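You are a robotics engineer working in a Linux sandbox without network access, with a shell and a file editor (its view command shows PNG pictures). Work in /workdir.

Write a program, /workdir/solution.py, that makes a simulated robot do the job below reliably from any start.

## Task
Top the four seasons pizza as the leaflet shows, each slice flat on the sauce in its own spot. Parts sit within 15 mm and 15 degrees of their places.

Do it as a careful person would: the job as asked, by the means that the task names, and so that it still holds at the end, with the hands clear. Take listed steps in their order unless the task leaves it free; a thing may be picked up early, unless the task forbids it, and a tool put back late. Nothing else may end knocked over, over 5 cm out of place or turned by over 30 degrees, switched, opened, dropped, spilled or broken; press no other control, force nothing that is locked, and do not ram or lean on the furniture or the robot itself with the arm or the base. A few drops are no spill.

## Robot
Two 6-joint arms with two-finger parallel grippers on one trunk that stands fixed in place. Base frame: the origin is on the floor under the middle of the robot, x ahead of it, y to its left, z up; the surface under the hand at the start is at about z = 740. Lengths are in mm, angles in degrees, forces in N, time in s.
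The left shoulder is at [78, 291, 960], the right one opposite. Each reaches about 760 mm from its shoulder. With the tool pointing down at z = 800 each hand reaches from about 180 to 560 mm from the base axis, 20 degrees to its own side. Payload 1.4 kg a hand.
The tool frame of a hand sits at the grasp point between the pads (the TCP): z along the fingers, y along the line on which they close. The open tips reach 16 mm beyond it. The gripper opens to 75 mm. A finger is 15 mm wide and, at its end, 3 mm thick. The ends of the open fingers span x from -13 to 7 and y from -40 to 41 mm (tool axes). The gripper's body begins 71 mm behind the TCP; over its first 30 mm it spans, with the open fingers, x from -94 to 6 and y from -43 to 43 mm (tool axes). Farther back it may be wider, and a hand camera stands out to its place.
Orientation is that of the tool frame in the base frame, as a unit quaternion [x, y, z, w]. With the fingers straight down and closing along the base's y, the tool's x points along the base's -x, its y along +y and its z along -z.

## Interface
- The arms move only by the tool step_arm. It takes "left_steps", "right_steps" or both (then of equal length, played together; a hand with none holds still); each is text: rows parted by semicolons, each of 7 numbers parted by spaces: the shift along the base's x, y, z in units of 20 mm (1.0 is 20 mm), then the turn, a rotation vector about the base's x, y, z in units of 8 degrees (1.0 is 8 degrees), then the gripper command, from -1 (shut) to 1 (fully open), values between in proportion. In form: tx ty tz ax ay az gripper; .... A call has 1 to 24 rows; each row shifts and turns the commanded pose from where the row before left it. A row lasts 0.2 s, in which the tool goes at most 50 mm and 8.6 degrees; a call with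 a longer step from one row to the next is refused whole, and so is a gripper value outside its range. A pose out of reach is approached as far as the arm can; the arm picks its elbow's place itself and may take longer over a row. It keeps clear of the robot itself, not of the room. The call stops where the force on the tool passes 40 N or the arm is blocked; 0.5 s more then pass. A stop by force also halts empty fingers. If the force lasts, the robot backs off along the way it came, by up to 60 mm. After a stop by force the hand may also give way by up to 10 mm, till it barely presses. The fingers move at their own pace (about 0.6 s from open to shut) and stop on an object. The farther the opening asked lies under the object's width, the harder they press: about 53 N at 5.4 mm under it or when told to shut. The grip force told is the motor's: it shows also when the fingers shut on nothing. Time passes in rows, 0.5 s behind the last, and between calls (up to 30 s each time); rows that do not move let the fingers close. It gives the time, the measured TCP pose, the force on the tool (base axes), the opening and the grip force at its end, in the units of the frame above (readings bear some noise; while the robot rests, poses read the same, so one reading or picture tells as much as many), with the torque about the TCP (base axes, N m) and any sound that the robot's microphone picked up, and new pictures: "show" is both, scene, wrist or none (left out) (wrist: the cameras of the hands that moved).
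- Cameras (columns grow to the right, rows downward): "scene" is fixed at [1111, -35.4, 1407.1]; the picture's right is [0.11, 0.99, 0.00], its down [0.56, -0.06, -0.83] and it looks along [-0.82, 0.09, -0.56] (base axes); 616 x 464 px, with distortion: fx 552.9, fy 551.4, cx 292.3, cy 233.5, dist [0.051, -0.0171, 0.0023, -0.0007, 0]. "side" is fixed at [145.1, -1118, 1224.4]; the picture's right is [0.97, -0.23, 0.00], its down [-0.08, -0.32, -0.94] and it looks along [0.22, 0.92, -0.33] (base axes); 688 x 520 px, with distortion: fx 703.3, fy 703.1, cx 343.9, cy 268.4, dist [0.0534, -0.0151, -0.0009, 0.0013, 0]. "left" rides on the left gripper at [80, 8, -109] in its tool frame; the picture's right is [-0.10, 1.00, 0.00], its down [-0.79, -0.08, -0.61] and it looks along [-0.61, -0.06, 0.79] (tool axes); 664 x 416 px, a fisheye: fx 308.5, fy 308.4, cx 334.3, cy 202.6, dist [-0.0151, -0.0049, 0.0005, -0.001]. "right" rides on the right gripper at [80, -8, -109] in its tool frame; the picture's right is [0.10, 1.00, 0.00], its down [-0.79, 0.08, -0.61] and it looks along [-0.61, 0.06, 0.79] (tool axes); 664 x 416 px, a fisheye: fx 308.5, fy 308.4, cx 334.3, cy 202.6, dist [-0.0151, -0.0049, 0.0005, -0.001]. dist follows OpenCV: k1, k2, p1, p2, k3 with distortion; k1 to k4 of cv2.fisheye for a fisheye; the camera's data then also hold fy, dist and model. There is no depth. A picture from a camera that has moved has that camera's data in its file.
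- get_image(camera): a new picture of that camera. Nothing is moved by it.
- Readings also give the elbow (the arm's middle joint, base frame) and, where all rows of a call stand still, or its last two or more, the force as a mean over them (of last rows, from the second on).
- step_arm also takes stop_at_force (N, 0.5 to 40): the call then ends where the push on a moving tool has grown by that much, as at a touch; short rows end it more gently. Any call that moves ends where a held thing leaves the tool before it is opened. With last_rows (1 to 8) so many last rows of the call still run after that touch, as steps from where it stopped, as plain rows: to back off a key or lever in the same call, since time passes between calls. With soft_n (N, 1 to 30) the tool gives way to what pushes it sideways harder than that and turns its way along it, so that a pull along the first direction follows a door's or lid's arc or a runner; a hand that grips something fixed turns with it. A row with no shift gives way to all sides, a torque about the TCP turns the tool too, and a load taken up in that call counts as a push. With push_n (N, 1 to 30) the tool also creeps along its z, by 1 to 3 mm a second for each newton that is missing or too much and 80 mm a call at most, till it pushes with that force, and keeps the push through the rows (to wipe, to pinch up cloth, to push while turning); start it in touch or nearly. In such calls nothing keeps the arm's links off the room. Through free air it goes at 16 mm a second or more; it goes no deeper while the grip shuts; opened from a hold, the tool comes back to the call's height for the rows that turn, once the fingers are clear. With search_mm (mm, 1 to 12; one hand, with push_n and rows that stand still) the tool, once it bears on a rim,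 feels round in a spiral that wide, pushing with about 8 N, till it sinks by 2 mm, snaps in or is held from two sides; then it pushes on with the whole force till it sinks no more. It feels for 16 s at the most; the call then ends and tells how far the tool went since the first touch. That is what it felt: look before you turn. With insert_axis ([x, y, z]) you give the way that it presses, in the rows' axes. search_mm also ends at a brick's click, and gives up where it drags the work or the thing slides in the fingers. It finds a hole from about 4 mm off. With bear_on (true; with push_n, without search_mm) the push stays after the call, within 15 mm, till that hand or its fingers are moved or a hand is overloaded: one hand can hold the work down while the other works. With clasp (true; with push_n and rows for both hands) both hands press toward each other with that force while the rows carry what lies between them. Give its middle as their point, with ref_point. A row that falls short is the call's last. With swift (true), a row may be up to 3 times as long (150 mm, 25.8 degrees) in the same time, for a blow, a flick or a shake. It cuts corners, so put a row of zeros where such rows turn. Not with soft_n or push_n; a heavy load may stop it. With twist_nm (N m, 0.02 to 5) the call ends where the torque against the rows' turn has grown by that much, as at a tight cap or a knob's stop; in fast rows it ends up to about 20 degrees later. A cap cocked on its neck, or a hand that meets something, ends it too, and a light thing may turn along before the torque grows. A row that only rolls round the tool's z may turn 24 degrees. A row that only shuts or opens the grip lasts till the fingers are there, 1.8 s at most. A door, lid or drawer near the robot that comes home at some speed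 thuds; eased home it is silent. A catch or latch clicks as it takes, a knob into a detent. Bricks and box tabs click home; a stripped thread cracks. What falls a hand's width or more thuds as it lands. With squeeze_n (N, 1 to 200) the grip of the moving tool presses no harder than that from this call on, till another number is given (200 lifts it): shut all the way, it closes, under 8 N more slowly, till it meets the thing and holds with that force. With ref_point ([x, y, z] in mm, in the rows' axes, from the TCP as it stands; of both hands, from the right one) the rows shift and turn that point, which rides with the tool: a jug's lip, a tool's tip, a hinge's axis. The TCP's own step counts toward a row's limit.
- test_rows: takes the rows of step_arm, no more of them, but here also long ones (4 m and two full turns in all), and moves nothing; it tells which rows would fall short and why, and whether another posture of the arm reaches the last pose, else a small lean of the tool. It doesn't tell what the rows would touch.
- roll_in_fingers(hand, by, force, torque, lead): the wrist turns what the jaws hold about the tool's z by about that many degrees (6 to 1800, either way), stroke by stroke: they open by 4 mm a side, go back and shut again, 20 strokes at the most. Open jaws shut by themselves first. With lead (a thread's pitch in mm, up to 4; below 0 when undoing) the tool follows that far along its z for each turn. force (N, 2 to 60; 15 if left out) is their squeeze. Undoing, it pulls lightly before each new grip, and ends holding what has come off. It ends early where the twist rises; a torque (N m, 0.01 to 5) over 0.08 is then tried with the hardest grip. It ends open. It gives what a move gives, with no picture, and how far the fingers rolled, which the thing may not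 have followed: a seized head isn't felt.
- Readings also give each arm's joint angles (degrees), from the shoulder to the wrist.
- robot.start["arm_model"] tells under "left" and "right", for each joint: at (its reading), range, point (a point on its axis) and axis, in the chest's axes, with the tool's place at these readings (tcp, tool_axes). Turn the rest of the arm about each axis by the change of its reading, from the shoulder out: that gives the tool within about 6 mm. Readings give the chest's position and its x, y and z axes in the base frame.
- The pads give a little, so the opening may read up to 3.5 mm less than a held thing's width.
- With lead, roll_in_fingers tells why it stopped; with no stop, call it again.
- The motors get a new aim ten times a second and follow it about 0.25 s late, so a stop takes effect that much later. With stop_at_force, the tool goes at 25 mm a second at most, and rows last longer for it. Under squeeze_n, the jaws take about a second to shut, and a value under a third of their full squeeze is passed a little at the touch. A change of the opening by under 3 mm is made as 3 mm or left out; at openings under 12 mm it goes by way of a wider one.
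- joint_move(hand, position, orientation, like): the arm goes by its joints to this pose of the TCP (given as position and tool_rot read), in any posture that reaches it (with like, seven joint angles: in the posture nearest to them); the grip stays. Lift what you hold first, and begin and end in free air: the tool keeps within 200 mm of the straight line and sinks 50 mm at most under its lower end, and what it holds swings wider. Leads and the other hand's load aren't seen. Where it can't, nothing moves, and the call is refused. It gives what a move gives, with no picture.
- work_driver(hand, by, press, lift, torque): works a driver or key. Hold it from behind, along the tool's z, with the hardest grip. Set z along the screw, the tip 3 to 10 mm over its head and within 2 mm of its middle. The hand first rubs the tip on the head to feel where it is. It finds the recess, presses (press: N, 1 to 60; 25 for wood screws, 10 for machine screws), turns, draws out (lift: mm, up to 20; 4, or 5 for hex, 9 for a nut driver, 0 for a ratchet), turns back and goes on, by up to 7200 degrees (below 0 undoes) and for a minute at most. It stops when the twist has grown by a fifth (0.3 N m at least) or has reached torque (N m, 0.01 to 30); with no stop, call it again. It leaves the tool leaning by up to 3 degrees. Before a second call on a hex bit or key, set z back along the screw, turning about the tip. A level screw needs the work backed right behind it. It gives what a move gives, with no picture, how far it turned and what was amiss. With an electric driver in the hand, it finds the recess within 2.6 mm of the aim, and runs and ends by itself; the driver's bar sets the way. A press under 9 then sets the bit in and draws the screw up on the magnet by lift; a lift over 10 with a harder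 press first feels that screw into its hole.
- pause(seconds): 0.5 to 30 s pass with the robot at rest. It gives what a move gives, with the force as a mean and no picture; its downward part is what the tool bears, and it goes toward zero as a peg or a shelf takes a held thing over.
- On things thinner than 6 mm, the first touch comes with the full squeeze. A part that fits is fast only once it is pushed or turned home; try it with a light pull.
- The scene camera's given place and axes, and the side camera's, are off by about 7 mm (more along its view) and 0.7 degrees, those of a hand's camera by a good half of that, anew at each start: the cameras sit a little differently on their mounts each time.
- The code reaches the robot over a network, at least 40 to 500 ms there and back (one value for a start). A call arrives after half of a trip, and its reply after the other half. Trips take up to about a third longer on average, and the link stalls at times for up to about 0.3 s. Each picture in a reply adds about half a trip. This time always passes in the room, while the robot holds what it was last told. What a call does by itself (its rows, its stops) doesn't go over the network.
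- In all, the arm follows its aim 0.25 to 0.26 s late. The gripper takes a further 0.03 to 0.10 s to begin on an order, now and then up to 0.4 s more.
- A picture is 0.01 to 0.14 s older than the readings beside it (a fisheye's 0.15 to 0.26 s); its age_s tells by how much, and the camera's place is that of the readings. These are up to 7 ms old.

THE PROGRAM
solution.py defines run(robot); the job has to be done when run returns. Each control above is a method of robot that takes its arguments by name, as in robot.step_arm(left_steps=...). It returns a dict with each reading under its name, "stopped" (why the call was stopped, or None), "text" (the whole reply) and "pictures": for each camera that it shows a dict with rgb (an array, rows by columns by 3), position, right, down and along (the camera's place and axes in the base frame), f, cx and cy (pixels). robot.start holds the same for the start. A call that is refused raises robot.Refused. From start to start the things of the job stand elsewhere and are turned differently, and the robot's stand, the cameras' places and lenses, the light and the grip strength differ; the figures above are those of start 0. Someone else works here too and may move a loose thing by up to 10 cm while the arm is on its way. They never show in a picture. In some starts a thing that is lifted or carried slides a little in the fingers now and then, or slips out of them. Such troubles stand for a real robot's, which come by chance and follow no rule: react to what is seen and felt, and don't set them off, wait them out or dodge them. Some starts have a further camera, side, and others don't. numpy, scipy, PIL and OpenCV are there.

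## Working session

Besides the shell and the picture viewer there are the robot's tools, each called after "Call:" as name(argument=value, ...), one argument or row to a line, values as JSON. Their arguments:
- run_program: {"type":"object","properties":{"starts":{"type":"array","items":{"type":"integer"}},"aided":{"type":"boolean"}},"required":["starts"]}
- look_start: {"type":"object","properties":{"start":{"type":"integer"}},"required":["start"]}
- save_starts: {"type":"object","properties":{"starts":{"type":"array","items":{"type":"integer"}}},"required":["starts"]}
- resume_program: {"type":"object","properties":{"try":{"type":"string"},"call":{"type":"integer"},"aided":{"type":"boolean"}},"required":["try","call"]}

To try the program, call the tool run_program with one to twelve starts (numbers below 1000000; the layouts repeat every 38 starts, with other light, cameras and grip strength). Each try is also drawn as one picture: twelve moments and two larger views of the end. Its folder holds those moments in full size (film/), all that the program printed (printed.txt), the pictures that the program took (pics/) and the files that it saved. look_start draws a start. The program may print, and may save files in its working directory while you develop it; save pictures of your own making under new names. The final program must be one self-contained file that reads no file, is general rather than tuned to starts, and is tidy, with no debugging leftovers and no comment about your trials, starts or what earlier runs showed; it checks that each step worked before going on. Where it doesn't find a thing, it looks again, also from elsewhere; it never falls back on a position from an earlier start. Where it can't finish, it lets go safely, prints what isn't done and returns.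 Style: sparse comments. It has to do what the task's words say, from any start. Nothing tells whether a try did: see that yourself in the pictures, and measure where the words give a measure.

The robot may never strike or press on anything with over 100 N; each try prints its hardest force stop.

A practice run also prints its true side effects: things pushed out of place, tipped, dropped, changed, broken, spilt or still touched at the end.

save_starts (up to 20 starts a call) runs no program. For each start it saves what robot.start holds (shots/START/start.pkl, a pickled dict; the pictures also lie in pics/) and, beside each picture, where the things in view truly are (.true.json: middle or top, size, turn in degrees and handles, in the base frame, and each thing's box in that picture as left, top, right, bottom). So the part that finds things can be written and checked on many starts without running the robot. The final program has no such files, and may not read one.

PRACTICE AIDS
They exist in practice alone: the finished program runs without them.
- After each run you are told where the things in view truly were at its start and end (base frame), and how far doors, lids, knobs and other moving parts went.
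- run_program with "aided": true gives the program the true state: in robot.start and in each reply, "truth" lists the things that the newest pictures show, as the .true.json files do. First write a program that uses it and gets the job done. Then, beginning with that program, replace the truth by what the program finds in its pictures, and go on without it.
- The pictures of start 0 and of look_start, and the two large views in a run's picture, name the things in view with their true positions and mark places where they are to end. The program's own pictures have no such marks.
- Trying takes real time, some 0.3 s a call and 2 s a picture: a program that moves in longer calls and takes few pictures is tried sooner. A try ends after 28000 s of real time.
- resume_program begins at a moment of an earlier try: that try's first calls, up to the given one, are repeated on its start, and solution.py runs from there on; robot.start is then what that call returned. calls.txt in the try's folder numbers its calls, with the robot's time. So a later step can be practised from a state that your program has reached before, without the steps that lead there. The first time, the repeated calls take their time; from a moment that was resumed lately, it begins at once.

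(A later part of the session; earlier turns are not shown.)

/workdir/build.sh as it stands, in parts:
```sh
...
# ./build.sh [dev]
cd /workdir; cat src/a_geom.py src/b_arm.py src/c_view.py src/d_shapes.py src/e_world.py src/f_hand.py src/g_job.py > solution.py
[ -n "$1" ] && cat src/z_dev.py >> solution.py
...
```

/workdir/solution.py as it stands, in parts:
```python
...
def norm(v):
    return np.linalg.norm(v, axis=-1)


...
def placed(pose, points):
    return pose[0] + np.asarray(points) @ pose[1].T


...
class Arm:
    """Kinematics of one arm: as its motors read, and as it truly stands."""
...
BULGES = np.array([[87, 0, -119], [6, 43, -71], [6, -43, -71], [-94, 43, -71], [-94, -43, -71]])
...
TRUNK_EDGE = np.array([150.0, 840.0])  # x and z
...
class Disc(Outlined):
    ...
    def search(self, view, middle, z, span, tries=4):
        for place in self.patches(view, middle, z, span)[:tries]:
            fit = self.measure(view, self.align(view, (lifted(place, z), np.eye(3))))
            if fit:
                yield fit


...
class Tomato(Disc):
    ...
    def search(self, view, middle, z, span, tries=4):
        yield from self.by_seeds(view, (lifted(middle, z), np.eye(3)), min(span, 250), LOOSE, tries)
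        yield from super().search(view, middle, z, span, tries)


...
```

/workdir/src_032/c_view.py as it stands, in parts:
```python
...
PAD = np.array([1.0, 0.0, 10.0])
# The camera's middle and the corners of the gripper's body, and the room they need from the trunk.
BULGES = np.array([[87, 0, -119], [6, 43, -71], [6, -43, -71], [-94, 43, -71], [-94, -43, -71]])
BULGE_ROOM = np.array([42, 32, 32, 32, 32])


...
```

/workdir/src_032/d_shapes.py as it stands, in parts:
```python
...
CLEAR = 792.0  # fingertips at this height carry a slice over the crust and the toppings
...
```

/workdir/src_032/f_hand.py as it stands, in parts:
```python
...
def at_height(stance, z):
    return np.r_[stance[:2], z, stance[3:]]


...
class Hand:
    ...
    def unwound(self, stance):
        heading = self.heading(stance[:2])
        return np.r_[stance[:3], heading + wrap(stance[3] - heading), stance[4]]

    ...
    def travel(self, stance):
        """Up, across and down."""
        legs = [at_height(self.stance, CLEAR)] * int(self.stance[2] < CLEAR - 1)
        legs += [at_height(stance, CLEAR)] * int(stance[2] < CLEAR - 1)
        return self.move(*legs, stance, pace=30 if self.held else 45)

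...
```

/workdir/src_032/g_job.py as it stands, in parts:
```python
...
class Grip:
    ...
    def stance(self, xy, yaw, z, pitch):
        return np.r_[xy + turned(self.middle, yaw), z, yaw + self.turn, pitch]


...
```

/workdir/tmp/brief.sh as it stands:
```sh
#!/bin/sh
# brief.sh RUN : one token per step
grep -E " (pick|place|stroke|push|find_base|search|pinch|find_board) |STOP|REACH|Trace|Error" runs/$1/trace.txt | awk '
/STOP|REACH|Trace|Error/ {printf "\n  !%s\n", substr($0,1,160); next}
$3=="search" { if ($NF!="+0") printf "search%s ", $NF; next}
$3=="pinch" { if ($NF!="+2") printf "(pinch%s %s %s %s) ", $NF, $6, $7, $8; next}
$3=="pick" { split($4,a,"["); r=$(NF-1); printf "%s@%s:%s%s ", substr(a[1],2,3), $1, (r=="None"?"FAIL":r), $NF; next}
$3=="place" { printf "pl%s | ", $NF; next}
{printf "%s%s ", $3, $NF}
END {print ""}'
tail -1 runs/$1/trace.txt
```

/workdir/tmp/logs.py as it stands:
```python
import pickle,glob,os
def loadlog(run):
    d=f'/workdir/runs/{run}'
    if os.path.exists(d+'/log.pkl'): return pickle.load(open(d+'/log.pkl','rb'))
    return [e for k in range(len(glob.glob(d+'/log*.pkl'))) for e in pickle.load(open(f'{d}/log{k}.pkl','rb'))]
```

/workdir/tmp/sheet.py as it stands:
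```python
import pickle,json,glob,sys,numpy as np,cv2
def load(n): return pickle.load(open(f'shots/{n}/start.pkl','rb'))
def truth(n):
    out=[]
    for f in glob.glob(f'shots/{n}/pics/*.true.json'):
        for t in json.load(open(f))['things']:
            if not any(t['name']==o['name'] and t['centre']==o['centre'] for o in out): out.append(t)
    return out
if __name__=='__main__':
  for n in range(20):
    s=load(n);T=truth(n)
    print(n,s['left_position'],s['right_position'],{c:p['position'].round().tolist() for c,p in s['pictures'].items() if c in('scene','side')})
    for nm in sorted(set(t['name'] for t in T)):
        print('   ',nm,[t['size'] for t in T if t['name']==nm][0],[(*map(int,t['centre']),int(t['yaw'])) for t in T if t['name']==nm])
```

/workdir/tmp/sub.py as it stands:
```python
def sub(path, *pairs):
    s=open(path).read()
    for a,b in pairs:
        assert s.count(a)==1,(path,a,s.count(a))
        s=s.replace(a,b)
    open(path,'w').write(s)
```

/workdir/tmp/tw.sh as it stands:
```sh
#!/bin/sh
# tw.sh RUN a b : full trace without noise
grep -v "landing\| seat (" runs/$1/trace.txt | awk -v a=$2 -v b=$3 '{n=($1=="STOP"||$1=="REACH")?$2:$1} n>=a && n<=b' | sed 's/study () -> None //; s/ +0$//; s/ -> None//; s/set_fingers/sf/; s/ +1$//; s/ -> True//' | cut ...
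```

```bash
cd /workdir && cat > tmp/trunk.py <<'E'
import sys, glob, re; sys.path.insert(0,'/workdir'); sys.path.insert(0,'/workdir/tmp')
import numpy as np
from solution import *
import logs
np.set_printoptions(precision=0, suppress=True, linewidth=200)
B=np.array([[x,y,-71] for y in (43,-43) for x in (6,-19,-44,-69,-94)])
for run in sys.argv[1:]:
    L=logs.loadlog(run)
    start=L[0][2]
    arms={s:Arm(start,s) for s in ('left','right')}
    last=None
    for i,(n,kw,r) in enumerate(L):
        if n!='step_arm': continue
        s='left' if 'left_steps' in kw else 'right'
        t=np.array(r[s+'_position']); R=Rotation.from_quat(r[s+'_tool_rot']).as_matrix()
        if t[0]>235: continue
        q=np.radians(r[s+'_joint angles'])[arms[s].joints]
        if last is not None and abs(q-last).max()<0.01: continue
        last=q
        hit="meet the robot" in r['text']
        m=re.search(r"short by ([^)]*)\)", r['text'])
        print(i,'HIT' if hit else '   ',t,np.degrees(q),'bul',norm(np.maximum(placed((t,R), np.r_[BULGES[:1],B])[:, ::2] - TRUNK_EDGE, 0)), m.group(1) if m else '')
    print(np.degrees(arms['left'].limits).tolist())
E
python3 tmp/trunk.py 032_start330377 023_start37 030_start81 030_start113| cut -c1-200
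```

```text
129 HIT [214. 364. 810.] [ -2.   1. 150.  43. 125. 107.] bul [105.  46.  53.  63.  74.  87. 123. 122. 123. 126. 131.] 15.0 mm and 1.0 degrees
132     [216. 368. 793.] [ -1.   8. 149.  40. 126. 114.] bul [116.  44.  44.  49.  59.  72. 125. 120. 118. 117. 120.] 
135 HIT [214. 367. 778.] [ -1.  11. 150.  35. 126. 114.] bul [114.  42.  37.  37.  45.  57. 123. 117. 112. 110. 111.] 4.0 mm and 0.0 degrees
136     [214. 367. 807.] [ -1.   4. 148.  45. 126. 114.] bul [115.  47.  51.  60.  72.  85. 125. 122. 121. 123. 127.] 
139 HIT [213. 368. 808.] [-13. -11. 157.  29. 115.  71.] bul [ 69.  38.  48.  59.  69.  80. 110. 115. 121. 128. 135.] 1.0 mm and 7.0 degrees
187     [217. 367. 793.] [ -2.   7. 149.  40. 125. 113.] bul [117.  46.  45.  50.  60.  72. 126. 121. 118. 118. 120.] 
190     [216. 366. 773.] [ -1.  13. 150.  34. 126. 114.] bul [117.  44.  38.  36.  42.  52. 125. 119. 114. 111. 110.] 
192     [216. 367. 807.] [ -1.   4. 148.  44. 126. 114.] bul [117.  48.  52.  60.  71.  84. 126. 123. 122. 124. 128.] 
195 HIT [213. 368. 808.] [-15. -12. 157.  28. 113.  65.] bul [ 66.  39.  49.  60.  70.  80. 108. 115. 122. 129. 137.] 1.0 mm and 5.0 degrees
213     [212. 370. 792.] [-31.  18. 136.  39.  89.  19.] bul [ 93.  46.  57.  70.  85. 100. 106. 120. 135. 150. 166.] 
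216     [210. 369. 771.] [-31.  22. 138.  34.  89.  19.] bul [ 73.  37.  53.  68.  83.  99. 103. 118. 134. 149. 165.] 
217     [210. 369. 759.] [-31.  25. 138.  31.  89.  19.] bul [ 62.  37.  52.  68.  83.  99. 103. 118. 134. 149. 164.] 
221     [212. 370. 808.] [-31.  15. 135.  43.  89.  19.] bul [107.  57.  65.  76.  89. 103. 111. 124. 138. 152. 167.] 
[[-148.0, 173.0], [-88.0, 118.00000000000001], [2.0, 175.0], [-88.0, 88.0], [2.0, 178.0], [-118.00000000000001, 118.00000000000001]]
28 HIT [226. -24. 815.] [ 59.  19. 122.  27.  84. -25.] bul [ 95.  53.  59.  65.  72.  78. 124. 129. 133. 138. 142.] 9.0 mm and 3.0 degrees
31     [215. -18. 779.] [ 61.  24. 124.  19.  83. -28.] bul [ 74.  23.  26.  29.  33.  38. 108. 109. 110. 111. 112.] 
34     [218. -18. 778.] [ 61.  24. 124.  18.  83. -28.] bul [ 74.  25.  27.  30.  34.  39. 111. 111. 112. 113. 115.] 
76 HIT [205.  26. 812.] [ 66.  26. 111.  30.  87.  -9.] bul [ 75.  42.  49.  56.  64.  72. 100. 108. 116. 124. 132.] 20.0 mm and 3.0 degrees
80     [206.  27. 811.] [ 66.  27. 111.  30.  87.  -9.] bul [ 74.  40.  47.  55.  62.  70. 100. 108. 116. 124. 132.] 
84 HIT [223.   0. 820.] [ 62.  22. 115.  32.  81. -38.] bul [119.  59.  62.  65.  69.  74. 129. 127. 126. 125. 125.] 6.0 mm and 3.0 degrees
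87 HIT [216.   2. 804.] [ 63.  24. 117.  28.  80. -41.] bul [111.  44.  45.  48.  52.  57. 118. 114. 111. 108. 106.] 10.0 mm and 2.0 degrees
89     [216.   1. 806.] [ 63.  23. 118.  28.  80. -41.] bul [112.  45.  47.  49.  54.  59. 119. 115. 111. 109. 107.] 
197     [228. 329. 792.] [-10.  -4. 155.  28. 105.  80.] bul [ 91.  42.  45.  49.  54.  59. 124. 125. 127. 128. 131.] 
200     [226. 330. 768.] [-10.   2. 157.  19. 105.  81.] bul [ 82.  35.  35.  36.  38.  42. 121. 121. 121. 122. 123.] 
201     [224. 330. 765.] [-10.   4. 158.  18. 105.  81.] bul [ 80.  34.  34.  34.  36.  39. 119. 120. 120. 120. 121.] 
202     [226. 330. 806.] [ -9.  -7. 154.  33. 105.  81.] bul [ 99.  49.  54.  59.  65.  70. 125. 127. 129. 132. 135.] 
205     [225. 330. 790.] [ -9.  -4. 156.  28. 105.  81.] bul [ 89.  39.  43.  47.  51.  57. 121. 122. 124. 126. 128.] 
208     [225. 330. 769.] [-10.   2. 158.  19. 105.  81.] bul [ 82.  34.  34.  35.  37.  41. 120. 120. 120. 120. 121.] 
209     [225. 330. 765.] [-10.   3. 158.  18. 105.  80.] bul [ 80.  34.  34.  35.  36.  39. 120. 120. 120. 120. 121.] 
210     [225. 331. 806.] [-10.  -8. 154.  33. 105.  80.] bul [ 98.  48.  52.  57.  63.  68. 124. 126. 128. 130. 132.] 
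213     [225. 330. 791.] [-10.  -4. 156.  27. 105.  80.] bul [ 90.  39.  43.  47.  51.  56. 121. 122. 124. 125. 127.] 
216     [225. 330. 769.] [-10.   2. 158.  19. 105.  80.] bul [ 81.  34.  34.  35.  37.  40. 120. 120. 120. 120. 121.] 
217     [224. 330. 765.] [-10.   4. 158.  18. 105.  80.] bul [ 80.  34.  34.  34.  36.  39. 120. 120. 120. 120. 121.] 
218     [226. 328. 805.] [ -9.  -7. 154.  33. 105.  81.] bul [ 98.  48.  53.  58.  63.  69. 125. 127. 129. 131. 134.] 
221     [226. 328. 791.] [ -9.  -4. 156.  28. 105.  81.] bul [ 91.  40.  43.  47.  52.  57. 122. 123. 125. 126. 128.] 
224     [226. 332. 769.] [-10.   2. 157.  19. 105.  80.] bul [ 83.  35.  35.  37.  39.  42. 121. 121. 121. 122. 123.] 
225     [226. 330. 765.] [-10.   4. 158.  18. 105.  80.] bul [ 81.  35.  35.  35.  37.  40. 121. 121. 121. 121. 122.] 
226     [226. 330. 805.] [-10.  -7. 154.  33. 105.  81.] bul [ 99.  48.  53.  58.  63.  68. 125. 126. 128. 130. 133.] 
229     [225. 330. 790.] [-10.  -4. 156.  27. 105.  81.] bul [ 89.  38.  42.  46.  50.  55. 121. 122. 123. 125. 127.] 
232     [225. 330. 769.] [-10.   2. 158.  19. 105.  81.] bul [ 81.  34.  34.  35.  38.  41. 120. 120. 120. 121. 122.] 
233     [224. 330. 765.] [-10.   4. 158.  18. 105.  80.] bul [ 80.  34.  34.  34.  36.  39. 120. 119. 120. 120. 121.] 
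234     [226. 330. 806.] [-10.  -8. 154.  33. 105.  81.] bul [ 99.  49.  53.  58.  64.  69. 125. 127. 129. 131. 134.] 
237     [224. 330. 790.] [-10.  -4. 156.  27. 105.  80.] bul [ 89.  38.  42.  46.  50.  55. 120. 121. 123. 124. 126.] 
240     [225. 331. 769.] [-10.   2. 158.  19. 105.  80.] bul [ 82.  35.  34.  35.  38.  41. 120. 120. 120. 121. 121.] 
241     [225. 331. 765.] [-10.   4. 158.  18. 105.  80.] bul [ 81.  34.  34.  35.  36.  39. 120. 120. 120. 120. 121.] 
242     [226. 331. 805.] [-10.  -7. 154.  33. 105.  81.] bul [ 99.  48.  53.  58.  63.  68. 125. 126. 128. 130. 133.] 
245     [226. 330. 791.] [-10.  -4. 156.  27. 105.  80.] bul [ 89.  39.  42.  47.  51.  56. 121. 122. 124. 125. 127.] 
248     [226. 331. 769.] [-10.   2. 158.  19. 105.  81.] bul [ 83.  35.  35.  36.  38.  41. 121. 121. 121. 121. 122.] 
249     [225. 330. 764.] [-10.   4. 158.  18. 105.  80.] bul [ 81.  35.  35.  35.  37.  40. 121. 121. 121. 121. 122.] 
250     [226. 331. 805.] [-10.  -7. 154.  32. 105.  81.] bul [ 98.  48.  52.  57.  63.  68. 125. 126. 128. 130. 133.] 
253     [226. 330. 790.] [-10.  -4. 156.  27. 105.  81.] bul [ 90.  39.  42.  46.  51.  55. 122. 123. 124. 125. 127.] 
256     [226. 330. 768.] [-10.   2. 157.  19. 105.  81.] bul [ 83.  36.  35.  36.  38.  41. 122. 121. 121. 122. 122.] 
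257     [225. 331. 764.] [-10.   4. 158.  18. 105.  80.] bul [ 82.  35.  35.  35.  37.  39. 121. 121. 121. 121. 121.] 
258     [227. 330. 806.] [-10.  -7. 154.  33. 105.  81.] bul [ 99.  49.  54.  58.  64.  69. 126. 127. 129. 131. 134.] 
261     [227. 330. 791.] [-10.  -4. 156.  27. 105.  81.] bul [ 92.  40.  44.  47.  52.  57. 123. 124. 125. 126. 128.] 
264     [226. 331. 768.] [-10.   2. 158.  19. 105.  81.] bul [ 82.  35.  34.  35.  37.  40. 120. 120. 120. 120. 121.] 
265     [223. 331. 764.] [-10.   4. 158.  18. 105.  80.] bul [ 80.  33.  33.  34.  35.  38. 119. 119. 119. 119. 120.] 
266     [227. 332. 806.] [-10.  -7. 154.  33. 105.  80.] bul [100.  49.  54.  59.  64.  69. 126. 127. 129. 131. 134.] 
269     [227. 331. 790.] [-10.  -4. 156.  27. 105.  80.] bul [ 91.  40.  43.  47.  51.  56. 123. 123. 125. 126. 128.] 
272     [226. 330. 768.] [-10.   2. 158.  18. 105.  81.] bul [ 82.  35.  34.  35.  37.  40. 121. 120. 120. 121. 121.] 
273     [224. 330. 764.] [-10.   4. 158.  18. 105.  81.] bul [ 81.  34.  33.  34.  35.  38. 120. 119. 119. 119. 120.] 
274     [225. 331. 805.] [-10.  -7. 154.  33. 105.  80.] bul [ 98.  48.  52.  57.  62.  68. 124. 126. 128. 130. 133.] 
277     [226. 331. 790.] [-10.  -4. 156.  27. 105.  81.] bul [ 91.  40.  43.  47.  51.  56. 123. 123. 124. 126. 127.] 
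280     [225. 330. 768.] [-10.   2. 158.  19. 105.  81.] bul [ 82.  34.  34.  35.  37.  40. 120. 120. 120. 120. 121.] 
281     [224. 330. 765.] [-10.   3. 158.  18. 105.  81.] bul [ 80.  33.  33.  33.  35.  38. 119. 119. 119. 119. 120.] 
282     [225. 330. 806.] [-10.  -8. 154.  33. 105.  81.] bul [ 98.  48.  53.  58.  63.  69. 124. 126. 128. 130. 133.] 
285     [224. 330. 789.] [-10.  -4. 156.  27. 105.  80.] bul [ 88.  37.  40.  44.  49.  54. 120. 121. 122. 123. 125.] 
288     [227. 331. 769.] [-10.   2. 157.  19. 105.  81.] bul [ 84.  36.  36.  37.  39.  42. 122. 122. 122. 122. 123.] 
289     [226. 331. 765.] [-10.   4. 158.  18. 105.  81.] bul [ 82.  35.  35.  35.  37.  39. 121. 121. 121. 121. 121.] 
290     [227. 332. 806.] [-10.  -7. 153.  33. 105.  80.] bul [100.  49.  54.  59.  64.  69. 126. 128. 129. 132. 134.] 
293     [226. 331. 790.] [-10.  -4. 156.  27. 105.  81.] bul [ 90.  39.  42.  46.  50.  55. 122. 122. 123. 125. 126.] 
296     [226. 330. 769.] [-10.   2. 158.  19. 105.  81.] bul [ 83.  35.  35.  36.  38.  41. 121. 121. 121. 121. 122.] 
297     [225. 331. 764.] [-10.   4. 158.  18. 105.  80.] bul [ 80.  34.  34.  34.  36.  39. 120. 120. 120. 120. 121.] 
298     [226. 330. 805.] [-10.  -8. 154.  32. 105.  81.] bul [ 99.  48.  52.  57.  62.  68. 125. 126. 128. 130. 132.] 
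301     [226. 330. 790.] [-10.  -4. 156.  27. 105.  81.] bul [ 90.  39.  42.  46.  51.  56. 122. 123. 124. 125. 127.] 
304     [226. 331. 770.] [-10.   2. 158.  19. 105.  80.] bul [ 82.  35.  34.  36.  38.  41. 120. 120. 120. 121. 121.] 
305     [225. 331. 765.] [-10.   4. 158.  18. 105.  80.] bul [ 81.  35.  34.  35.  37.  39. 120. 120. 120. 121. 121.] 
306     [226. 331. 806.] [-10.  -8. 154.  33. 105.  81.] bul [100.  49.  53.  58.  63.  68. 125. 127. 128. 130. 133.] 
309     [227. 331. 792.] [-10.  -4. 155.  28. 105.  81.] bul [ 92.  41.  44.  48.  52.  57. 123. 124. 125. 126. 128.] 
312     [227. 331. 768.] [-10.   2. 158.  19. 105.  81.] bul [ 83.  36.  35.  36.  38.  41. 122. 121. 121. 121. 122.] 
313     [225. 330. 765.] [-10.   4. 158.  18. 105.  81.] bul [ 82.  34.  34.  34.  36.  38. 120. 120. 120. 120. 120.] 
314     [226. 330. 805.] [-10.  -7. 154.  33. 105.  81.] bul [ 99.  48.  53.  58.  63.  68. 125. 126. 128. 130. 133.] 
317     [227. 330. 791.] [-10.  -4. 156.  27. 105.  81.] bul [ 91.  40.  43.  47.  51.  56. 123. 123. 124. 126. 127.] 
320     [226. 332. 768.] [-10.   2. 158.  18. 105.  81.] bul [ 82.  34.  34.  35.  37.  40. 120. 120. 120. 120. 121.] 
321     [225. 331. 764.] [-10.   4. 158.  18. 105.  81.] bul [ 81.  34.  34.  34.  36.  38. 120. 120. 120. 120. 120.] 
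322     [226. 330. 804.] [-10.  -7. 154.  32. 105.  81.] bul [ 98.  47.  52.  57.  62.  67. 124. 126. 128. 130. 132.] 
325     [226. 330. 790.] [-10.  -4. 156.  27. 105.  81.] bul [ 90.  39.  42.  46.  50.  55. 121. 122. 123. 125. 127.] 
328     [225. 331. 768.] [-10.   2. 158.  19. 105.  81.] bul [ 83.  35.  34.  35.  37.  40. 121. 120. 120. 120. 121.] 
329     [224. 330. 765.] [-10.   4. 158.  18. 105.  80.] bul [ 80.  34.  34.  34.  36.  38. 120. 119. 120. 120. 121.] 
330     [226. 330. 805.] [-10.  -8. 154.  33. 105.  81.] bul [ 99.  48.  52.  57.  62.  68. 125. 126. 128. 130. 132.] 
333     [228. 330. 791.] [-10.  -4. 155.  28. 105.  81.] bul [ 93.  42.  45.  48.  53.  57. 124. 125. 126. 127. 129.] 
336     [226. 331. 769.] [-10.   2. 158.  19. 105.  80.] bul [ 83.  35.  35.  36.  38.  41. 121. 121. 121. 121. 122.] 
337     [224. 330. 765.] [-10.   3. 158.  18. 105.  81.] bul [ 80.  33.  33.  34.  35.  38. 119. 119. 119. 119. 120.] 
338     [226. 331. 805.] [-10.  -7. 154.  32. 105.  81.] bul [ 98.  48.  52.  57.  62.  67. 125. 126. 128. 130. 132.] 
341     [225. 330. 790.] [-10.  -4. 156.  27. 105.  81.] bul [ 90.  38.  42.  45.  50.  55. 121. 122. 123. 124. 126.] 
344     [226. 331. 768.] [-10.   3. 158.  19. 105.  81.] bul [ 83.  35.  35.  36.  37.  40. 121. 121. 121. 121. 121.] 
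345     [225. 330. 765.] [-10.   4. 158.  18. 105.  81.] bul [ 82.  35.  34.  35.  36.  39. 121. 120. 120. 120. 121.] 
346     [228. 330. 805.] [-10.  -7. 153.  33. 105.  81.] bul [100.  50.  54.  59.  64.  69. 127. 128. 130. 132. 134.] 
[[-148.0, 173.0], [-88.0, 118.00000000000001], [2.0, 175.0], [-88.0, 88.0], [2.0, 178.0], [-118.00000000000001, 118.00000000000001]]
86     [212. 371. 794.] [-21.  18. 136.  40.  93.  -2.] bul [ 90.  65.  85. 106. 129. 151.  89. 111. 133. 155. 178.] 
89     [213. 370. 776.] [-21.  22. 136.  35.  93.  -2.] bul [ 73.  61.  84. 107. 130. 153.  87. 110. 133. 156. 179.] 
90     [212. 369. 765.] [-21.  24. 137.  32.  93.  -2.] bul [ 62.  60.  83. 106. 129. 152.  87. 110. 133. 156. 179.] 
91     [214. 371. 763.] [-21.  25. 137.  32.  93.  -2.] bul [ 59.  61.  84. 107. 131. 154.  88. 111. 134. 157. 180.] 
99     [215. 371. 811.] [-21.  16. 134.  44.  93.  -2.] bul [108.  77.  94. 114. 135. 156.  98. 118. 138. 160. 182.] 
[[-148.0, 173.0], [-88.0, 118.00000000000001], [2.0, 175.0], [-88.0, 88.0], [2.0, 178.0], [-118.00000000000001, 118.00000000000001]]
24     [234.  52. 779.] [ 64.  36. 105.  25.  86. -16.] bul [ 72.  38.  44.  50.  56.  63. 122. 127. 132. 138. 143.] 
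41     [235. 101. 777.] [ 49.  13. 141.  12.  80. -44.] bul [ 93. 127. 125. 125. 124. 124.  41.  40.  41.  42.  45.] 
42     [235.  98. 777.] [ 50.  16. 138.  16.  81. -42.] bul [ 95. 128. 127. 126. 126. 126.  42.  42.  42.  44.  46.] 
44     [233. 100. 807.] [ 50.  10. 136.  25.  81. -43.] bul [109. 131. 132. 132. 133. 134.  54.  56.  60.  63.  67.] 
72     [235.  38. 808.] [ 57.  19. 124.  24.  87. -14.] bul [ 79. 123. 132. 142. 151. 161.  50.  60.  70.  80.  90.] 
113     [227. 334. 794.] [ -7.  18. 135.  39.  93.  -7.] bul [ 91.  91. 114. 137. 161. 185.  91. 113. 137. 161. 185.] 
116     [227. 331. 773.] [ -6.  23. 136.  34.  93.  -6.] bul [ 71.  87. 112. 136. 160. 185.  87. 111. 136. 160. 184.] 
117     [228. 332. 762.] [ -6.  25. 136.  31.  93.  -6.] bul [ 61.  88. 113. 137. 161. 186.  88. 112. 136. 161. 185.] 
122     [228. 332. 810.] [ -7.  16. 134.  44.  93.  -6.] bul [107.  97. 118. 140. 163. 186.  96. 117. 140. 163. 186.] 
[[-148.0, 173.0], [-88.0, 118.00000000000001], [2.0, 175.0], [-88.0, 88.0], [2.0, 178.0], [-118.00000000000001, 118.00000000000001]]
```

```bash
cd /workdir && cat tmp/rel.py | head -30; python3 tmp/rel.py 032_start330377 225 440 | cut -c1-200 | head -40
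```

```text
"""rel.py RUN a b: true toppings in the leaflet frame, printed when changed"""
import sys; sys.path.insert(0,'tmp')
from logs import loadlog
exec(''.join(open(f'src/{f}.py').read() for f in('a_geom','b_arm','c_view','d_shapes')))
L=loadlog(sys.argv[1]); last=None
for i in range(int(sys.argv[2]),min(int(sys.argv[3]),len(L))):
    T=L[i][2].get('truth') or []; b=[t for t in T if t['name']=='pizza base']
    if not b: continue
    b=b[0]; out=[]
    for shape,places in LEAFLET:
        c=[t for t in T if shape.name in t['name']]
        for p in places:
            if not c: continue
            R=[turned(np.subtract(t['centre'][:2],b['centre'][:2]),-b['yaw']-90)-polar(*p) for t in c]; k=np.argmin(norm(np.array(R))); t=c[k]
            out.append('%s%.0f,%.0f'%(shape.name[:2],*R[k])+('z%d'%(t['foot_top_z'][0]-760) if abs(t['foot_top_z'][0]-760)>1 else '')+('t%d'%t['tilt'] if t['tilt']>2 else '') if norm(R[k])<40 else '-')
    bo=[t['centre'][:2] for t in T if 'board' in t['name']]
    s='%s y%d t%d '%(np.int32(b['centre']).tolist(),b['yaw'],b['tilt'])+' '.join(out)
    if s!=last: print(i,s,bo)
    last=s
225 [405, -53, 761] y-92 t0 mo-2,-0 to-3,-0 to-1,2 to-0,1z14 - - - - - - - - - - [[401.0, -47.0]]
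226 [405, -53, 761] y-92 t0 mo-2,-0 to-3,-0 to-1,2 to-0,1 - - - - - - - - - - [[401.0, -47.0]]
227 [405, -53, 761] y-92 t0 mo-2,-0 to-4,0 to-1,2 to-0,1 - - - - - - - - - - [[401.0, -47.0]]
239 [405, -53, 761] y-92 t0 mo-2,-0 to-4,0 to-1,2 to-0,1 mu-2,5z15 - - - - - - - - - [[401.0, -47.0]]
242 [405, -53, 761] y-92 t0 mo-2,-0 to-4,0 to-1,2 to-0,1 mu0,5 - - - - - - - - - [[401.0, -47.0]]
256 [405, -53, 761] y-92 t0 mo-2,-0 to-4,0 to-1,2 to-0,1 mu0,5 mu-0,0z16 - - - - - - - - [[401.0, -47.0]]
259 [405, -53, 761] y-92 t0 mo-2,-0 to-4,0 to-1,2 to-0,1 mu0,5 mu2,1 - - - - - - - - [[401.0, -47.0]]
276 [405, -53, 761] y-92 t0 mo-2,-0 to-4,0 to-1,2 to-0,1 mu0,5 mu2,1 mu-2,2z17 - - - - - - - [[401.0, -47.0]]
279 [405, -53, 761] y-92 t0 mo-2,-0 to-4,0 to-1,2 to-0,1 mu0,5 mu2,1 mu-1,2z17 - - - - - - - [[401.0, -47.0]]
281 [405, -53, 761] y-92 t0 mo-2,-0 to-4,0 to-1,2 to-0,1 mu0,5 mu2,1 mu-2,2 - - - - - - - [[401.0, -47.0]]
282 [405, -53, 761] y-92 t0 mo-2,-0 to-4,0 to-1,2 to-0,1 mu-10,5 mu2,1 mu-2,2 - - - - - - - [[401.0, -47.0]]
294 [405, -53, 761] y-92 t0 mo-2,-0 to-4,0 to-1,2 to-0,1 mu-10,5 mu2,1 mu-2,2 co-0,-2z17 co3,40z17 - - - - - [[401.0, -47.0]]
295 [405, -53, 761] y-92 t0 mo-2,-0 to-4,0 to-1,2 to-0,1 mu-10,5 mu2,1 mu-2,2 co-0,-2z16 co3,40z16 - - - - - [[401.0, -47.0]]
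297 [405, -53, 761] y-92 t0 mo-2,-0 to-4,0 to-1,2 to-0,1 mu-10,5 mu2,1 mu-2,2 co-1,-1z16 - - - - - - [[401.0, -47.0]]
298 [405, -53, 761] y-92 t0 mo-2,-0 to-4,0 to-1,2 to-0,1 mu-10,5 mu2,1 mu-2,2 co-1,-2 co2,40 - - - - - [[401.0, -47.0]]
311 [405, -53, 761] y-92 t0 mo-2,-0 to-4,0 to-1,2 to-0,1 mu-10,5 mu2,1 mu-2,2 co-1,-2 co-1,-1z17 - - - - - [[401.0, -47.0]]
314 [405, -53, 761] y-92 t0 mo-2,-0 to-4,0 to-1,2 to-0,1 mu-10,5 mu2,1 mu-2,2 co-1,-2 co-1,-0 - - - - - [[401.0, -47.0]]
337 [405, -53, 761] y-92 t0 mo-2,-0 to-4,0 to-1,2 to-0,1 mu-10,5 mu2,1 mu-2,2 co-1,-2 co-1,-0 co0,-2z17 - - - - [[401.0, -47.0]]
340 [405, -53, 761] y-92 t0 mo-2,-0 to-4,0 to-1,2 to-0,1 mu-10,5 mu2,1 mu-2,2 co-1,-2 co-1,-0 co-2,-1z17 - - - - [[401.0, -47.0]]
341 [405, -53, 761] y-92 t0 mo-2,-0 to-4,0 to-1,2 to-0,1 mu-10,5 mu2,1 mu-2,2 co-1,-2 co-1,-0 co-1,-0z17 - - - - [[401.0, -47.0]]
342 [405, -53, 761] y-92 t0 mo-2,-0 to-4,0 to-1,2 to-0,1 mu-10,5 mu2,1 mu-2,2 co-1,-2 co-1,-0 co-3,-1 - - - - [[401.0, -47.0]]
343 [405, -53, 761] y-92 t0 mo-2,-0 to-4,0 to-1,2 to-0,1 mu-10,5 mu2,1 mu-2,2 co-1,-2 co-1,-0 co-1,-0 - - - - [[401.0, -47.0]]
370 [405, -53, 761] y-92 t0 mo-2,-0 to-4,0 to-1,2 to-0,1 mu-10,5 mu2,1 mu-2,2 co-1,-2 co-1,-0 co-1,-0 ol1,-2z16 - ol25,-27z16 - [[401.0, -47.0]]
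373 [405, -53, 761] y-92 t0 mo-2,-0 to-4,0 to-1,2 to-0,1 mu-10,5 mu2,1 mu-2,2 co-1,-2 co-1,-0 co-1,-0 ol-1,-2z15 - ol23,-27z15 - [[401.0, -47.0]]
374 [405, -53, 761] y-92 t0 mo-2,-0 to-4,0 to-1,2 to-0,1 mu-10,5 mu2,1 mu-2,2 co-1,-2 co-1,-0 co-1,-0 ol-1,-2 - ol23,-27 - [[401.0, -47.0]]
387 [405, -53, 761] y-92 t0 mo-2,-0 to-4,0 to-1,2 to-0,1 mu-10,5 mu2,1 mu-2,2 co-1,-2 co-1,-0 co-1,-0 ol-1,-2 ol2,0z15 ol30,19z15 - [[401.0, -47.0]]
390 [405, -53, 761] y-92 t0 mo-2,-0 to-4,0 to-1,2 to-0,1 mu-10,5 mu2,1 mu-2,2 co-1,-2 co-1,-0 co-1,-0 ol-1,-2 ol-1,-2z14 ol27,17z14 - [[401.0, -47.0]]
391 [405, -53, 761] y-92 t0 mo-2,-0 to-4,0 to-1,2 to-0,1 mu-10,5 mu2,1 mu-2,2 co-1,-2 co-1,-0 co-1,-0 ol-1,-2 ol-0,0z17 ol28,19z17 - [[401.0, -47.0]]
392 [405, -53, 761] y-92 t0 mo-2,-0 to-4,0 to-1,2 to-0,1 mu-10,5 mu2,1 mu-2,2 co-1,-2 co-1,-0 co-1,-0 ol-1,-2 ol-1,0 ol27,19 - [[401.0, -47.0]]
405 [405, -53, 761] y-92 t0 mo-2,-0 to-4,0 to-1,2 to-0,1 mu-10,5 mu2,1 mu-2,2 co-1,-2 co-1,-0 co-1,-0 ol-1,-2 ol-1,0 ol0,-0z16 ol19,28z16 [[401.0, -47.0]]
408 [405, -53, 761] y-92 t0 mo-2,-0 to-4,0 to-1,2 to-0,1 mu-10,5 mu2,1 mu-2,2 co-1,-2 co-1,-0 co-1,-0 ol-1,-2 ol-1,0 ol-1,1 ol18,28 [[401.0, -47.0]]
427 [405, -53, 761] y-92 t0 mo-2,-0 to-4,0 to-1,2 to-0,1 mu-10,5 mu2,1 mu-2,2 co-1,-2 co-1,-0 co-1,-0 ol-1,-2 ol-1,0 ol-1,1 ol-0,-0z15 [[401.0, -47.0]]
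430 [405, -53, 761] y-92 t0 mo-2,-0 to-4,0 to-1,2 to-0,1 mu-10,5 mu2,1 mu-2,2 co-1,-2 co-1,-0 co-1,-0 ol-1,-2 ol-1,0 ol-1,1 ol-1,-1 [[401.0, -47.0]]
```

```bash
cd /workdir && sh tmp/brief.sh 032_start330377 | grep -v REACH | cut -c1-1500 | tail -5
```

```text
tom@195:FAIL+12 

tom@207:L+15 pl+9 | mus@231:L+8 pl+8 | mus@247:L+9 pl+8 | (pinch+3 True w33.5 F1.1) mus@264:R+12 pl+10 | cou@286:R+8 pl+9 | cou@303:R+8 pl+8 | search+9 (pinch+3 True w35.3 F1.1) cou@328:R+9 pl+11 | (pinch+13 True w16.4 F1.1) oli@348:R+22 pl+9 | oli@379:R+8 pl+10 | oli@397:R+8 pl+8 | (pinch+8 True w17.3 F1.0) oli@413:R+14 pl+8 | 
OK 2 4 3 1 11/-1 2/1 3/0 2 1 1 3 1 1 2 yaw -92
```

```bash
cd /workdir && sh tmp/tw.sh 032_start330377 264 290 | grep -v search | cut -c1-240; python3 tmp/lg.py 032_start330377 276 286 | cut -c1-200; sed -n 1,40p src/d_shapes.py | cut -c1-140; grep -n "LEAFLET" -A6 src/d_shapes.py | tail -12
```

```text
264 463s L cou(-11,-5,1) oli(-11,-4,0) oli(-12,-5,0) bas(-8,-4,0,-0) moz(-9,-4,1) tom(-8,-4,1) mus(-9,-5,1,-1) oli(-12,-4,-0) mus(-9,-5,0,-1
264 463s plan_transfer (mush[307, 185, 755] spot[73, -37] (L R)) -> (R 20 g80) 
264 469s move ([300,420,900,0,0]) [1.1,1.5,-0.9]
265 474s move ([307.4,186.6,792.0,80.5,20.0] [307.4,186.6,777.0,80.5,20.0]) [-3.0,2.3,1.3]
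268 475s R mus(-6,-4,0,-2)
268 475s plan_transfer (mush[308, 185, 755] spot[73, -37] (R)) -> (R 20 g80) 
268 477s move ([308.1,186.8,759.2,80.4,20.0]) [0.4,-0.2,-0.3]
268 477s shift ([308.1,186.8,759.2,80.4,20.0] 2) -> 0.6 
269 479s move ([308.1,186.8,747.9,80.4,20.0]) [-0.2,0.1,-0.0]
269 479s shift ([308.1,186.8,747.9,80.4,20.0]) -> 0.3 
270 480s sf (36.0) w36.4 F0.0
271 481s sf (34.2) w33.5 F0.5
272 482s sf (34.1) w33.5 F1.1
270 482s pinch (34.2) w33.5 F1.1 +3
273 484s move ([308.1,186.8,792.0,80.4,20.0]) [0.1,-1.7,-3.4]
274 485s sf (34.1) w33.5 F0.1
275 485s sf (34.1) w33.5 F0.7
264 485s pick (mush[307, 185, 755] spot[73, -37]) -> R  +12
276 490s move ([466.9,-95.0,792.0,77.6,20.0] [466.9,-95.0,779.3,77.6,20.0]) [0.3,-1.1,-0.4] F0.7
279 491s R bas(-9,-4,0,-1) moz(-9,-4,1) tom(-8,-4,1) mus(-9,-5,1,-1) mus(-10,-4,1,-1) Hmus(-9,-6,0,-0)
279 493s move ([467.4,-93.7,779.4,77.2,20.0]) [0.8,-0.8,-0.2] F0.1
279 493s shift ([467.4,-93.7,779.4,77.2,20.0] 1.2) -> 1.1 
280 494s sf (34.1) w33.5 F0.6
281 495s move ([467.4,-93.7,763.4,77.2,20.0]) [1.0,0.2,0.4] F0.3
281 495s shift ([467.4,-93.7,763.4,77.2,20.0]) -> 1.1 
282 496s sf (40.0) w40.3 F0.0
283 498s move ([467.4,-93.7,792.0,77.2,20.0]) [-0.0,-1.6,-1.5]
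286 499s R bas(-8,-4,0,-1) moz(-9,-4,1) tom(-8,-4,1) tom(-8,-4,1) mus(-9,-5,1,-1) mus(-10,-4,1,-1) mus(-9,-4,0,-1)
276 499s place (R spot[73, -37])  +10
286 499s plan_transfer (cour[376, -393, 756] spot[-34, -34] (R L)) -> (R 14 g-20) 
286 504s move ([376.1,-392.8,792.0,-20.8,14.0] [376.1,-392.8,777.0,-20.8,14.0]) [-0.1,-0.8,-0.8]
289 505s R cou(-11,-5,0) cou(-12,-5,1) oli(-12,-4,0) oli(-12,-5,0)
289 505s plan_transfer (cour[376, -393, 756] spot[-34, -34] (R)) -> (R 14 g-20) 
289 507s move ([375.9,-392.7,759.6,-20.8,14.0]) [0.1,-0.1,-0.9]
289 507s shift ([375.9,-392.7,759.6,-20.8,14.0] 2) -> 0.9 
290 508s move ([375.9,-392.7,748.6,-20.8,14.0]) [0.3,0.5,0.0]
290 508s shift ([375.9,-392.7,748.6,-20.8,14.0]) -> 0.6 
286 513s pick (cour[376, -393, 756] spot[-34, -34]) -> R  +8
276 r t489.9 19 [168.1, -293.0, -27.2, -3.3, -1.4, -2.8] g34 [473.9, -81.4, 799.6] F [4.2, 2.8, -1.5] w 33.5 0.7 q [26, 42, 0, 88, 32, 75, -50] 
277 pause {'seconds': 0.5} 491.1
278 get_image {'camera': 'right'} None
279 r t492.6 1 [2.5, 1.3, 2.6, -0.0, -0.1, -0.6] g34 [474.0, -81.1, 799.4] F [-2.9, -1.4, 0.1] w 33.5 0.1 q [26, 42, 0, 88, 32, 75, -49] 
280 r t493.5 1 [0.0, 0.0, 0.0, 0.0, 0.0, 0.0] g34 [474.1, -81.1, 799.5] F [-2.0, -1.3, -0.4] w 33.5 0.6 q [26, 42, 0, 88, 32, 75, -49] 
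281 r t494.9 4 [-2.0, -1.5, -18.7, -0.2, 0.2, 0.1] g34 [473.7, -82.1, 782.8] F [-0.2, -0.2, 1.6] w 33.5 0.3 q [26, 44, 0, 90, 28, 75, -49] 
282 r t496.0 1 [0.0, 0.0, 0.0, 0.0, 0.0, 0.0] g40 [474.4, -81.7, 782.6] F [-0.7, -0.7, 1.5] w 40.3 0.0 q [26, 44, 0, 90, 28, 75, -49] 
283 r t497.7 5 [3.4, 2.0, 37.8, 0.4, -0.9, 0.1] g40 [474.8, -80.5, 813.5] F [7.7, 2.5, -0.6] w 40.3 0.0 q [26, 41, 0, 87, 34, 75, -49] 
284 pause {'seconds': 0.5} 498.8
285 get_image {'camera': 'right'} None
286 r t504.1 17 [-91.6, -312.7, -22.9, 1.2, 5.3, -98.1] g45 [387.2, -394.2, 796.9] F [-0.5, -0.4, 3.6] w 45.4 0.1 q [-16, 22, 0, 124, 16, 92, 4] 


TABLE, TRAY, BOARD_TOP, SAUCE = 740.0, 744.0, 753.0, 761.0
SINK = 1.0  # of a slice into the sauce
CLEAR = 792.0  # fingertips at this height carry a slice over the crust and the toppings
LOOSE = (8, 8, 8, 5, 5, 15)  # how far a fit may stray from its guess: shift and turn
WORK_AREA = np.array([[165, -520], [780, 640]])
TRUNK_EDGE = np.array([150.0, 840.0])  # x and z


def ring_kernel(inner, outer, step):
    radii = norm(square(outer, step))
    kernel = ((radii >= inner) & (radii <= outer)).astype(np.float32)
    return kernel / kernel.sum()


def filtered(image, kernel):
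    return cv2.filter2D(image.astype(np.float32), -1, kernel, borderType=cv2.BORDER_CONSTANT)


def peaks(score, least):
    """Rows and columns of the local maxima, the highest first."""
    score = score.astype(np.float32)
    rows, columns = np.nonzero((score > least) & (score == cv2.dilate(score, np.ones((13, 13)))))
    order = np.argsort(-score[rows, columns])
    return rows[order], columns[order]


def mean_over(image, seen, kernel):
    """The kernel's mean of the pixels in sight, and their share."""
    share = filtered(seen, kernel)
    return filtered(image * seen[..., None], kernel) / np.maximum(share, 1e-3)[..., None], share


class Disc(Outlined):
    """A round thing known by its size and tint. Its frame sits in the middle of its face."""

    turns = (0,)
    within, beyond = 0.85, 1.5
    least_sight, least_support = 0.5, 0.65
382:LEAFLET = [(MOZZARELLA, [(0, 0)]),
383-           (TOMATO, [(47.5, 45), (83.5, 64), (83.5, 26)]),
384-           (MUSHROOM, [(46.2, -46.6), (82.7, -65.1), (81.9, -26.6)]),
385-           (COURGETTE, [(47.5, -135), (83.5, -116), (83.5, -154)]),
386-           (OLIVE, [(49.5, 135), (84, 112), (84, 135), (84, 158)])]
387:LEAFLET_UP = 90.0  # in the frame of the base's waves
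```

```bash
cd /workdir && cat > tmp/e36.py <<'E'
import sys; sys.path.insert(0,'tmp')
from sub import sub
sub('src/c_view.py',
("""# The camera's middle and the corners of the gripper's body, and the room they need from the trunk.
BULGES = np.array([[87, 0, -119], [6, 43, -71], [6, -43, -71], [-94, 43, -71], [-94, -43, -71]])
BULGE_ROOM = np.array([42, 32, 32, 32, 32])
""","""# The camera's middle and the edges of the gripper's body, and the room they need from the trunk.
BULGES = np.array([[87, 0, -119], *itertools.product((6, -44, -94), (43, -43), [-71])])
BULGE_ROOM = np.array([42, 32, 32, 44, 44, 44, 44])
"""))
sub('src/f_hand.py',
('''        """Up, across and down."""
        legs = [at_height(self.stance, CLEAR)] * int(self.stance[2] < CLEAR - 1)
        legs += [at_height(stance, CLEAR)] * int(stance[2] < CLEAR - 1)
''','''        """Up, across and down. A turn is made well ahead of the trunk."""
        ends = [at_height(end, max(end[2], CLEAR)) for end in (self.stance, stance)]
        turning = norm(self.unwound(stance)[3:] - self.stance[3:]) > 15
        legs = ends[:1] * int(self.stance[2] < CLEAR - 1)
        legs += [np.r_[290, end[1:]] for end in ends if turning and end[0] < 260]
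        legs += ends[1:] * int(stance[2] < CLEAR - 1)
'''))
E
python3 tmp/e36.py && ./build.sh dev; cat tmp/t13.py | head -40
```

```text
1860 solution.py
import sys,pickle,time; sys.path.insert(0,'tmp')
from sheet import load,truth
exec(''.join(open(f'src/{f}.py').read() for f in('a_geom','b_arm','c_view','d_shapes','e_world','f_hand','g_job')))
B=pickle.load(open('tmp/boards.pkl','rb'))
class Rb: pass
for n in map(int,sys.argv[1:]):
    r=Rb(); r.start=load(n); T=truth(n); j=Job(r); w=j.world; t0=time.time()
    w.add(Thing(BOARD,(lifted(B.get(n,[420,0]),753),np.eye(3))),[1]*6)
    w.add(Thing(BASE,(lifted(B.get(n,[420,0]),761),spin(UP*-np.pi/2))),[1]*6); w.base.pose[0][:2]=j.seat(); out=[]
    for s,_ in LEAFLET:
        for t,spot in zip([t for t in T if s.name in t['name']],[p for p in j.spots if p.shape is s]):
            th=Thing(s,(lifted(t['centre'][:2],t['foot_top_z'][1]),spin(UP*np.radians(t['yaw']+90)))); w.add(th,[1]*6)
            p=j.plan_transfer(th,spot,j.hands); out.append(s.name[:2]+(p[0].side[0].upper()+str(p[1])+'/%.0f'%np.degrees(p[0].arm.inverse(tool_pose(p[2].stance(th.xy,th.yaw,th.floor+3,p[1])),0,w.errors[p[0].slots],0)[2]) if p else 'NONE')); w.forget(th)
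    print(n,np.round(w.base.xy-w.all_of(BOARD)[0].xy),*out,'%.0fs'%(time.time()-t0))
```

```bash
cd /workdir && (python3 tmp/t13.py 0 5 & python3 tmp/t13.py 16 37; wait)
```

```text
16 [0. 0.] moR14/72 toL14/155 toL20/57 toL20/117 muL20/135 muL26/120 muL31/102 coR14/127 coR14/105 coR14/78 olR14/140 olR14/127 olR14/114 olR14/97 3s
37 [0. 0.] moR14/85 toL14/126 toL0/150 toL14/143 muL14/145 muL14/125 muL14/102 coR14/138 coR14/117 coR14/92 olR14/147 olR14/135 olR14/123 olR14/109 4s
0 [0. 0.] moR14/81 toL14/128 toL14/97 toL0/141 muL14/142 muL14/123 muL20/104 coR14/136 coR14/114 coR14/89 olR14/145 olR26/146 olR14/120 olR14/105 7s
5 [0. 0.] moR14/94 toL14/124 toL-12/136 toL14/94 muR20/52 muL26/130 muL26/108 coR14/140 coR14/121 coR14/97 olR14/153 olR14/142 olR14/129 olR14/116 7s
```

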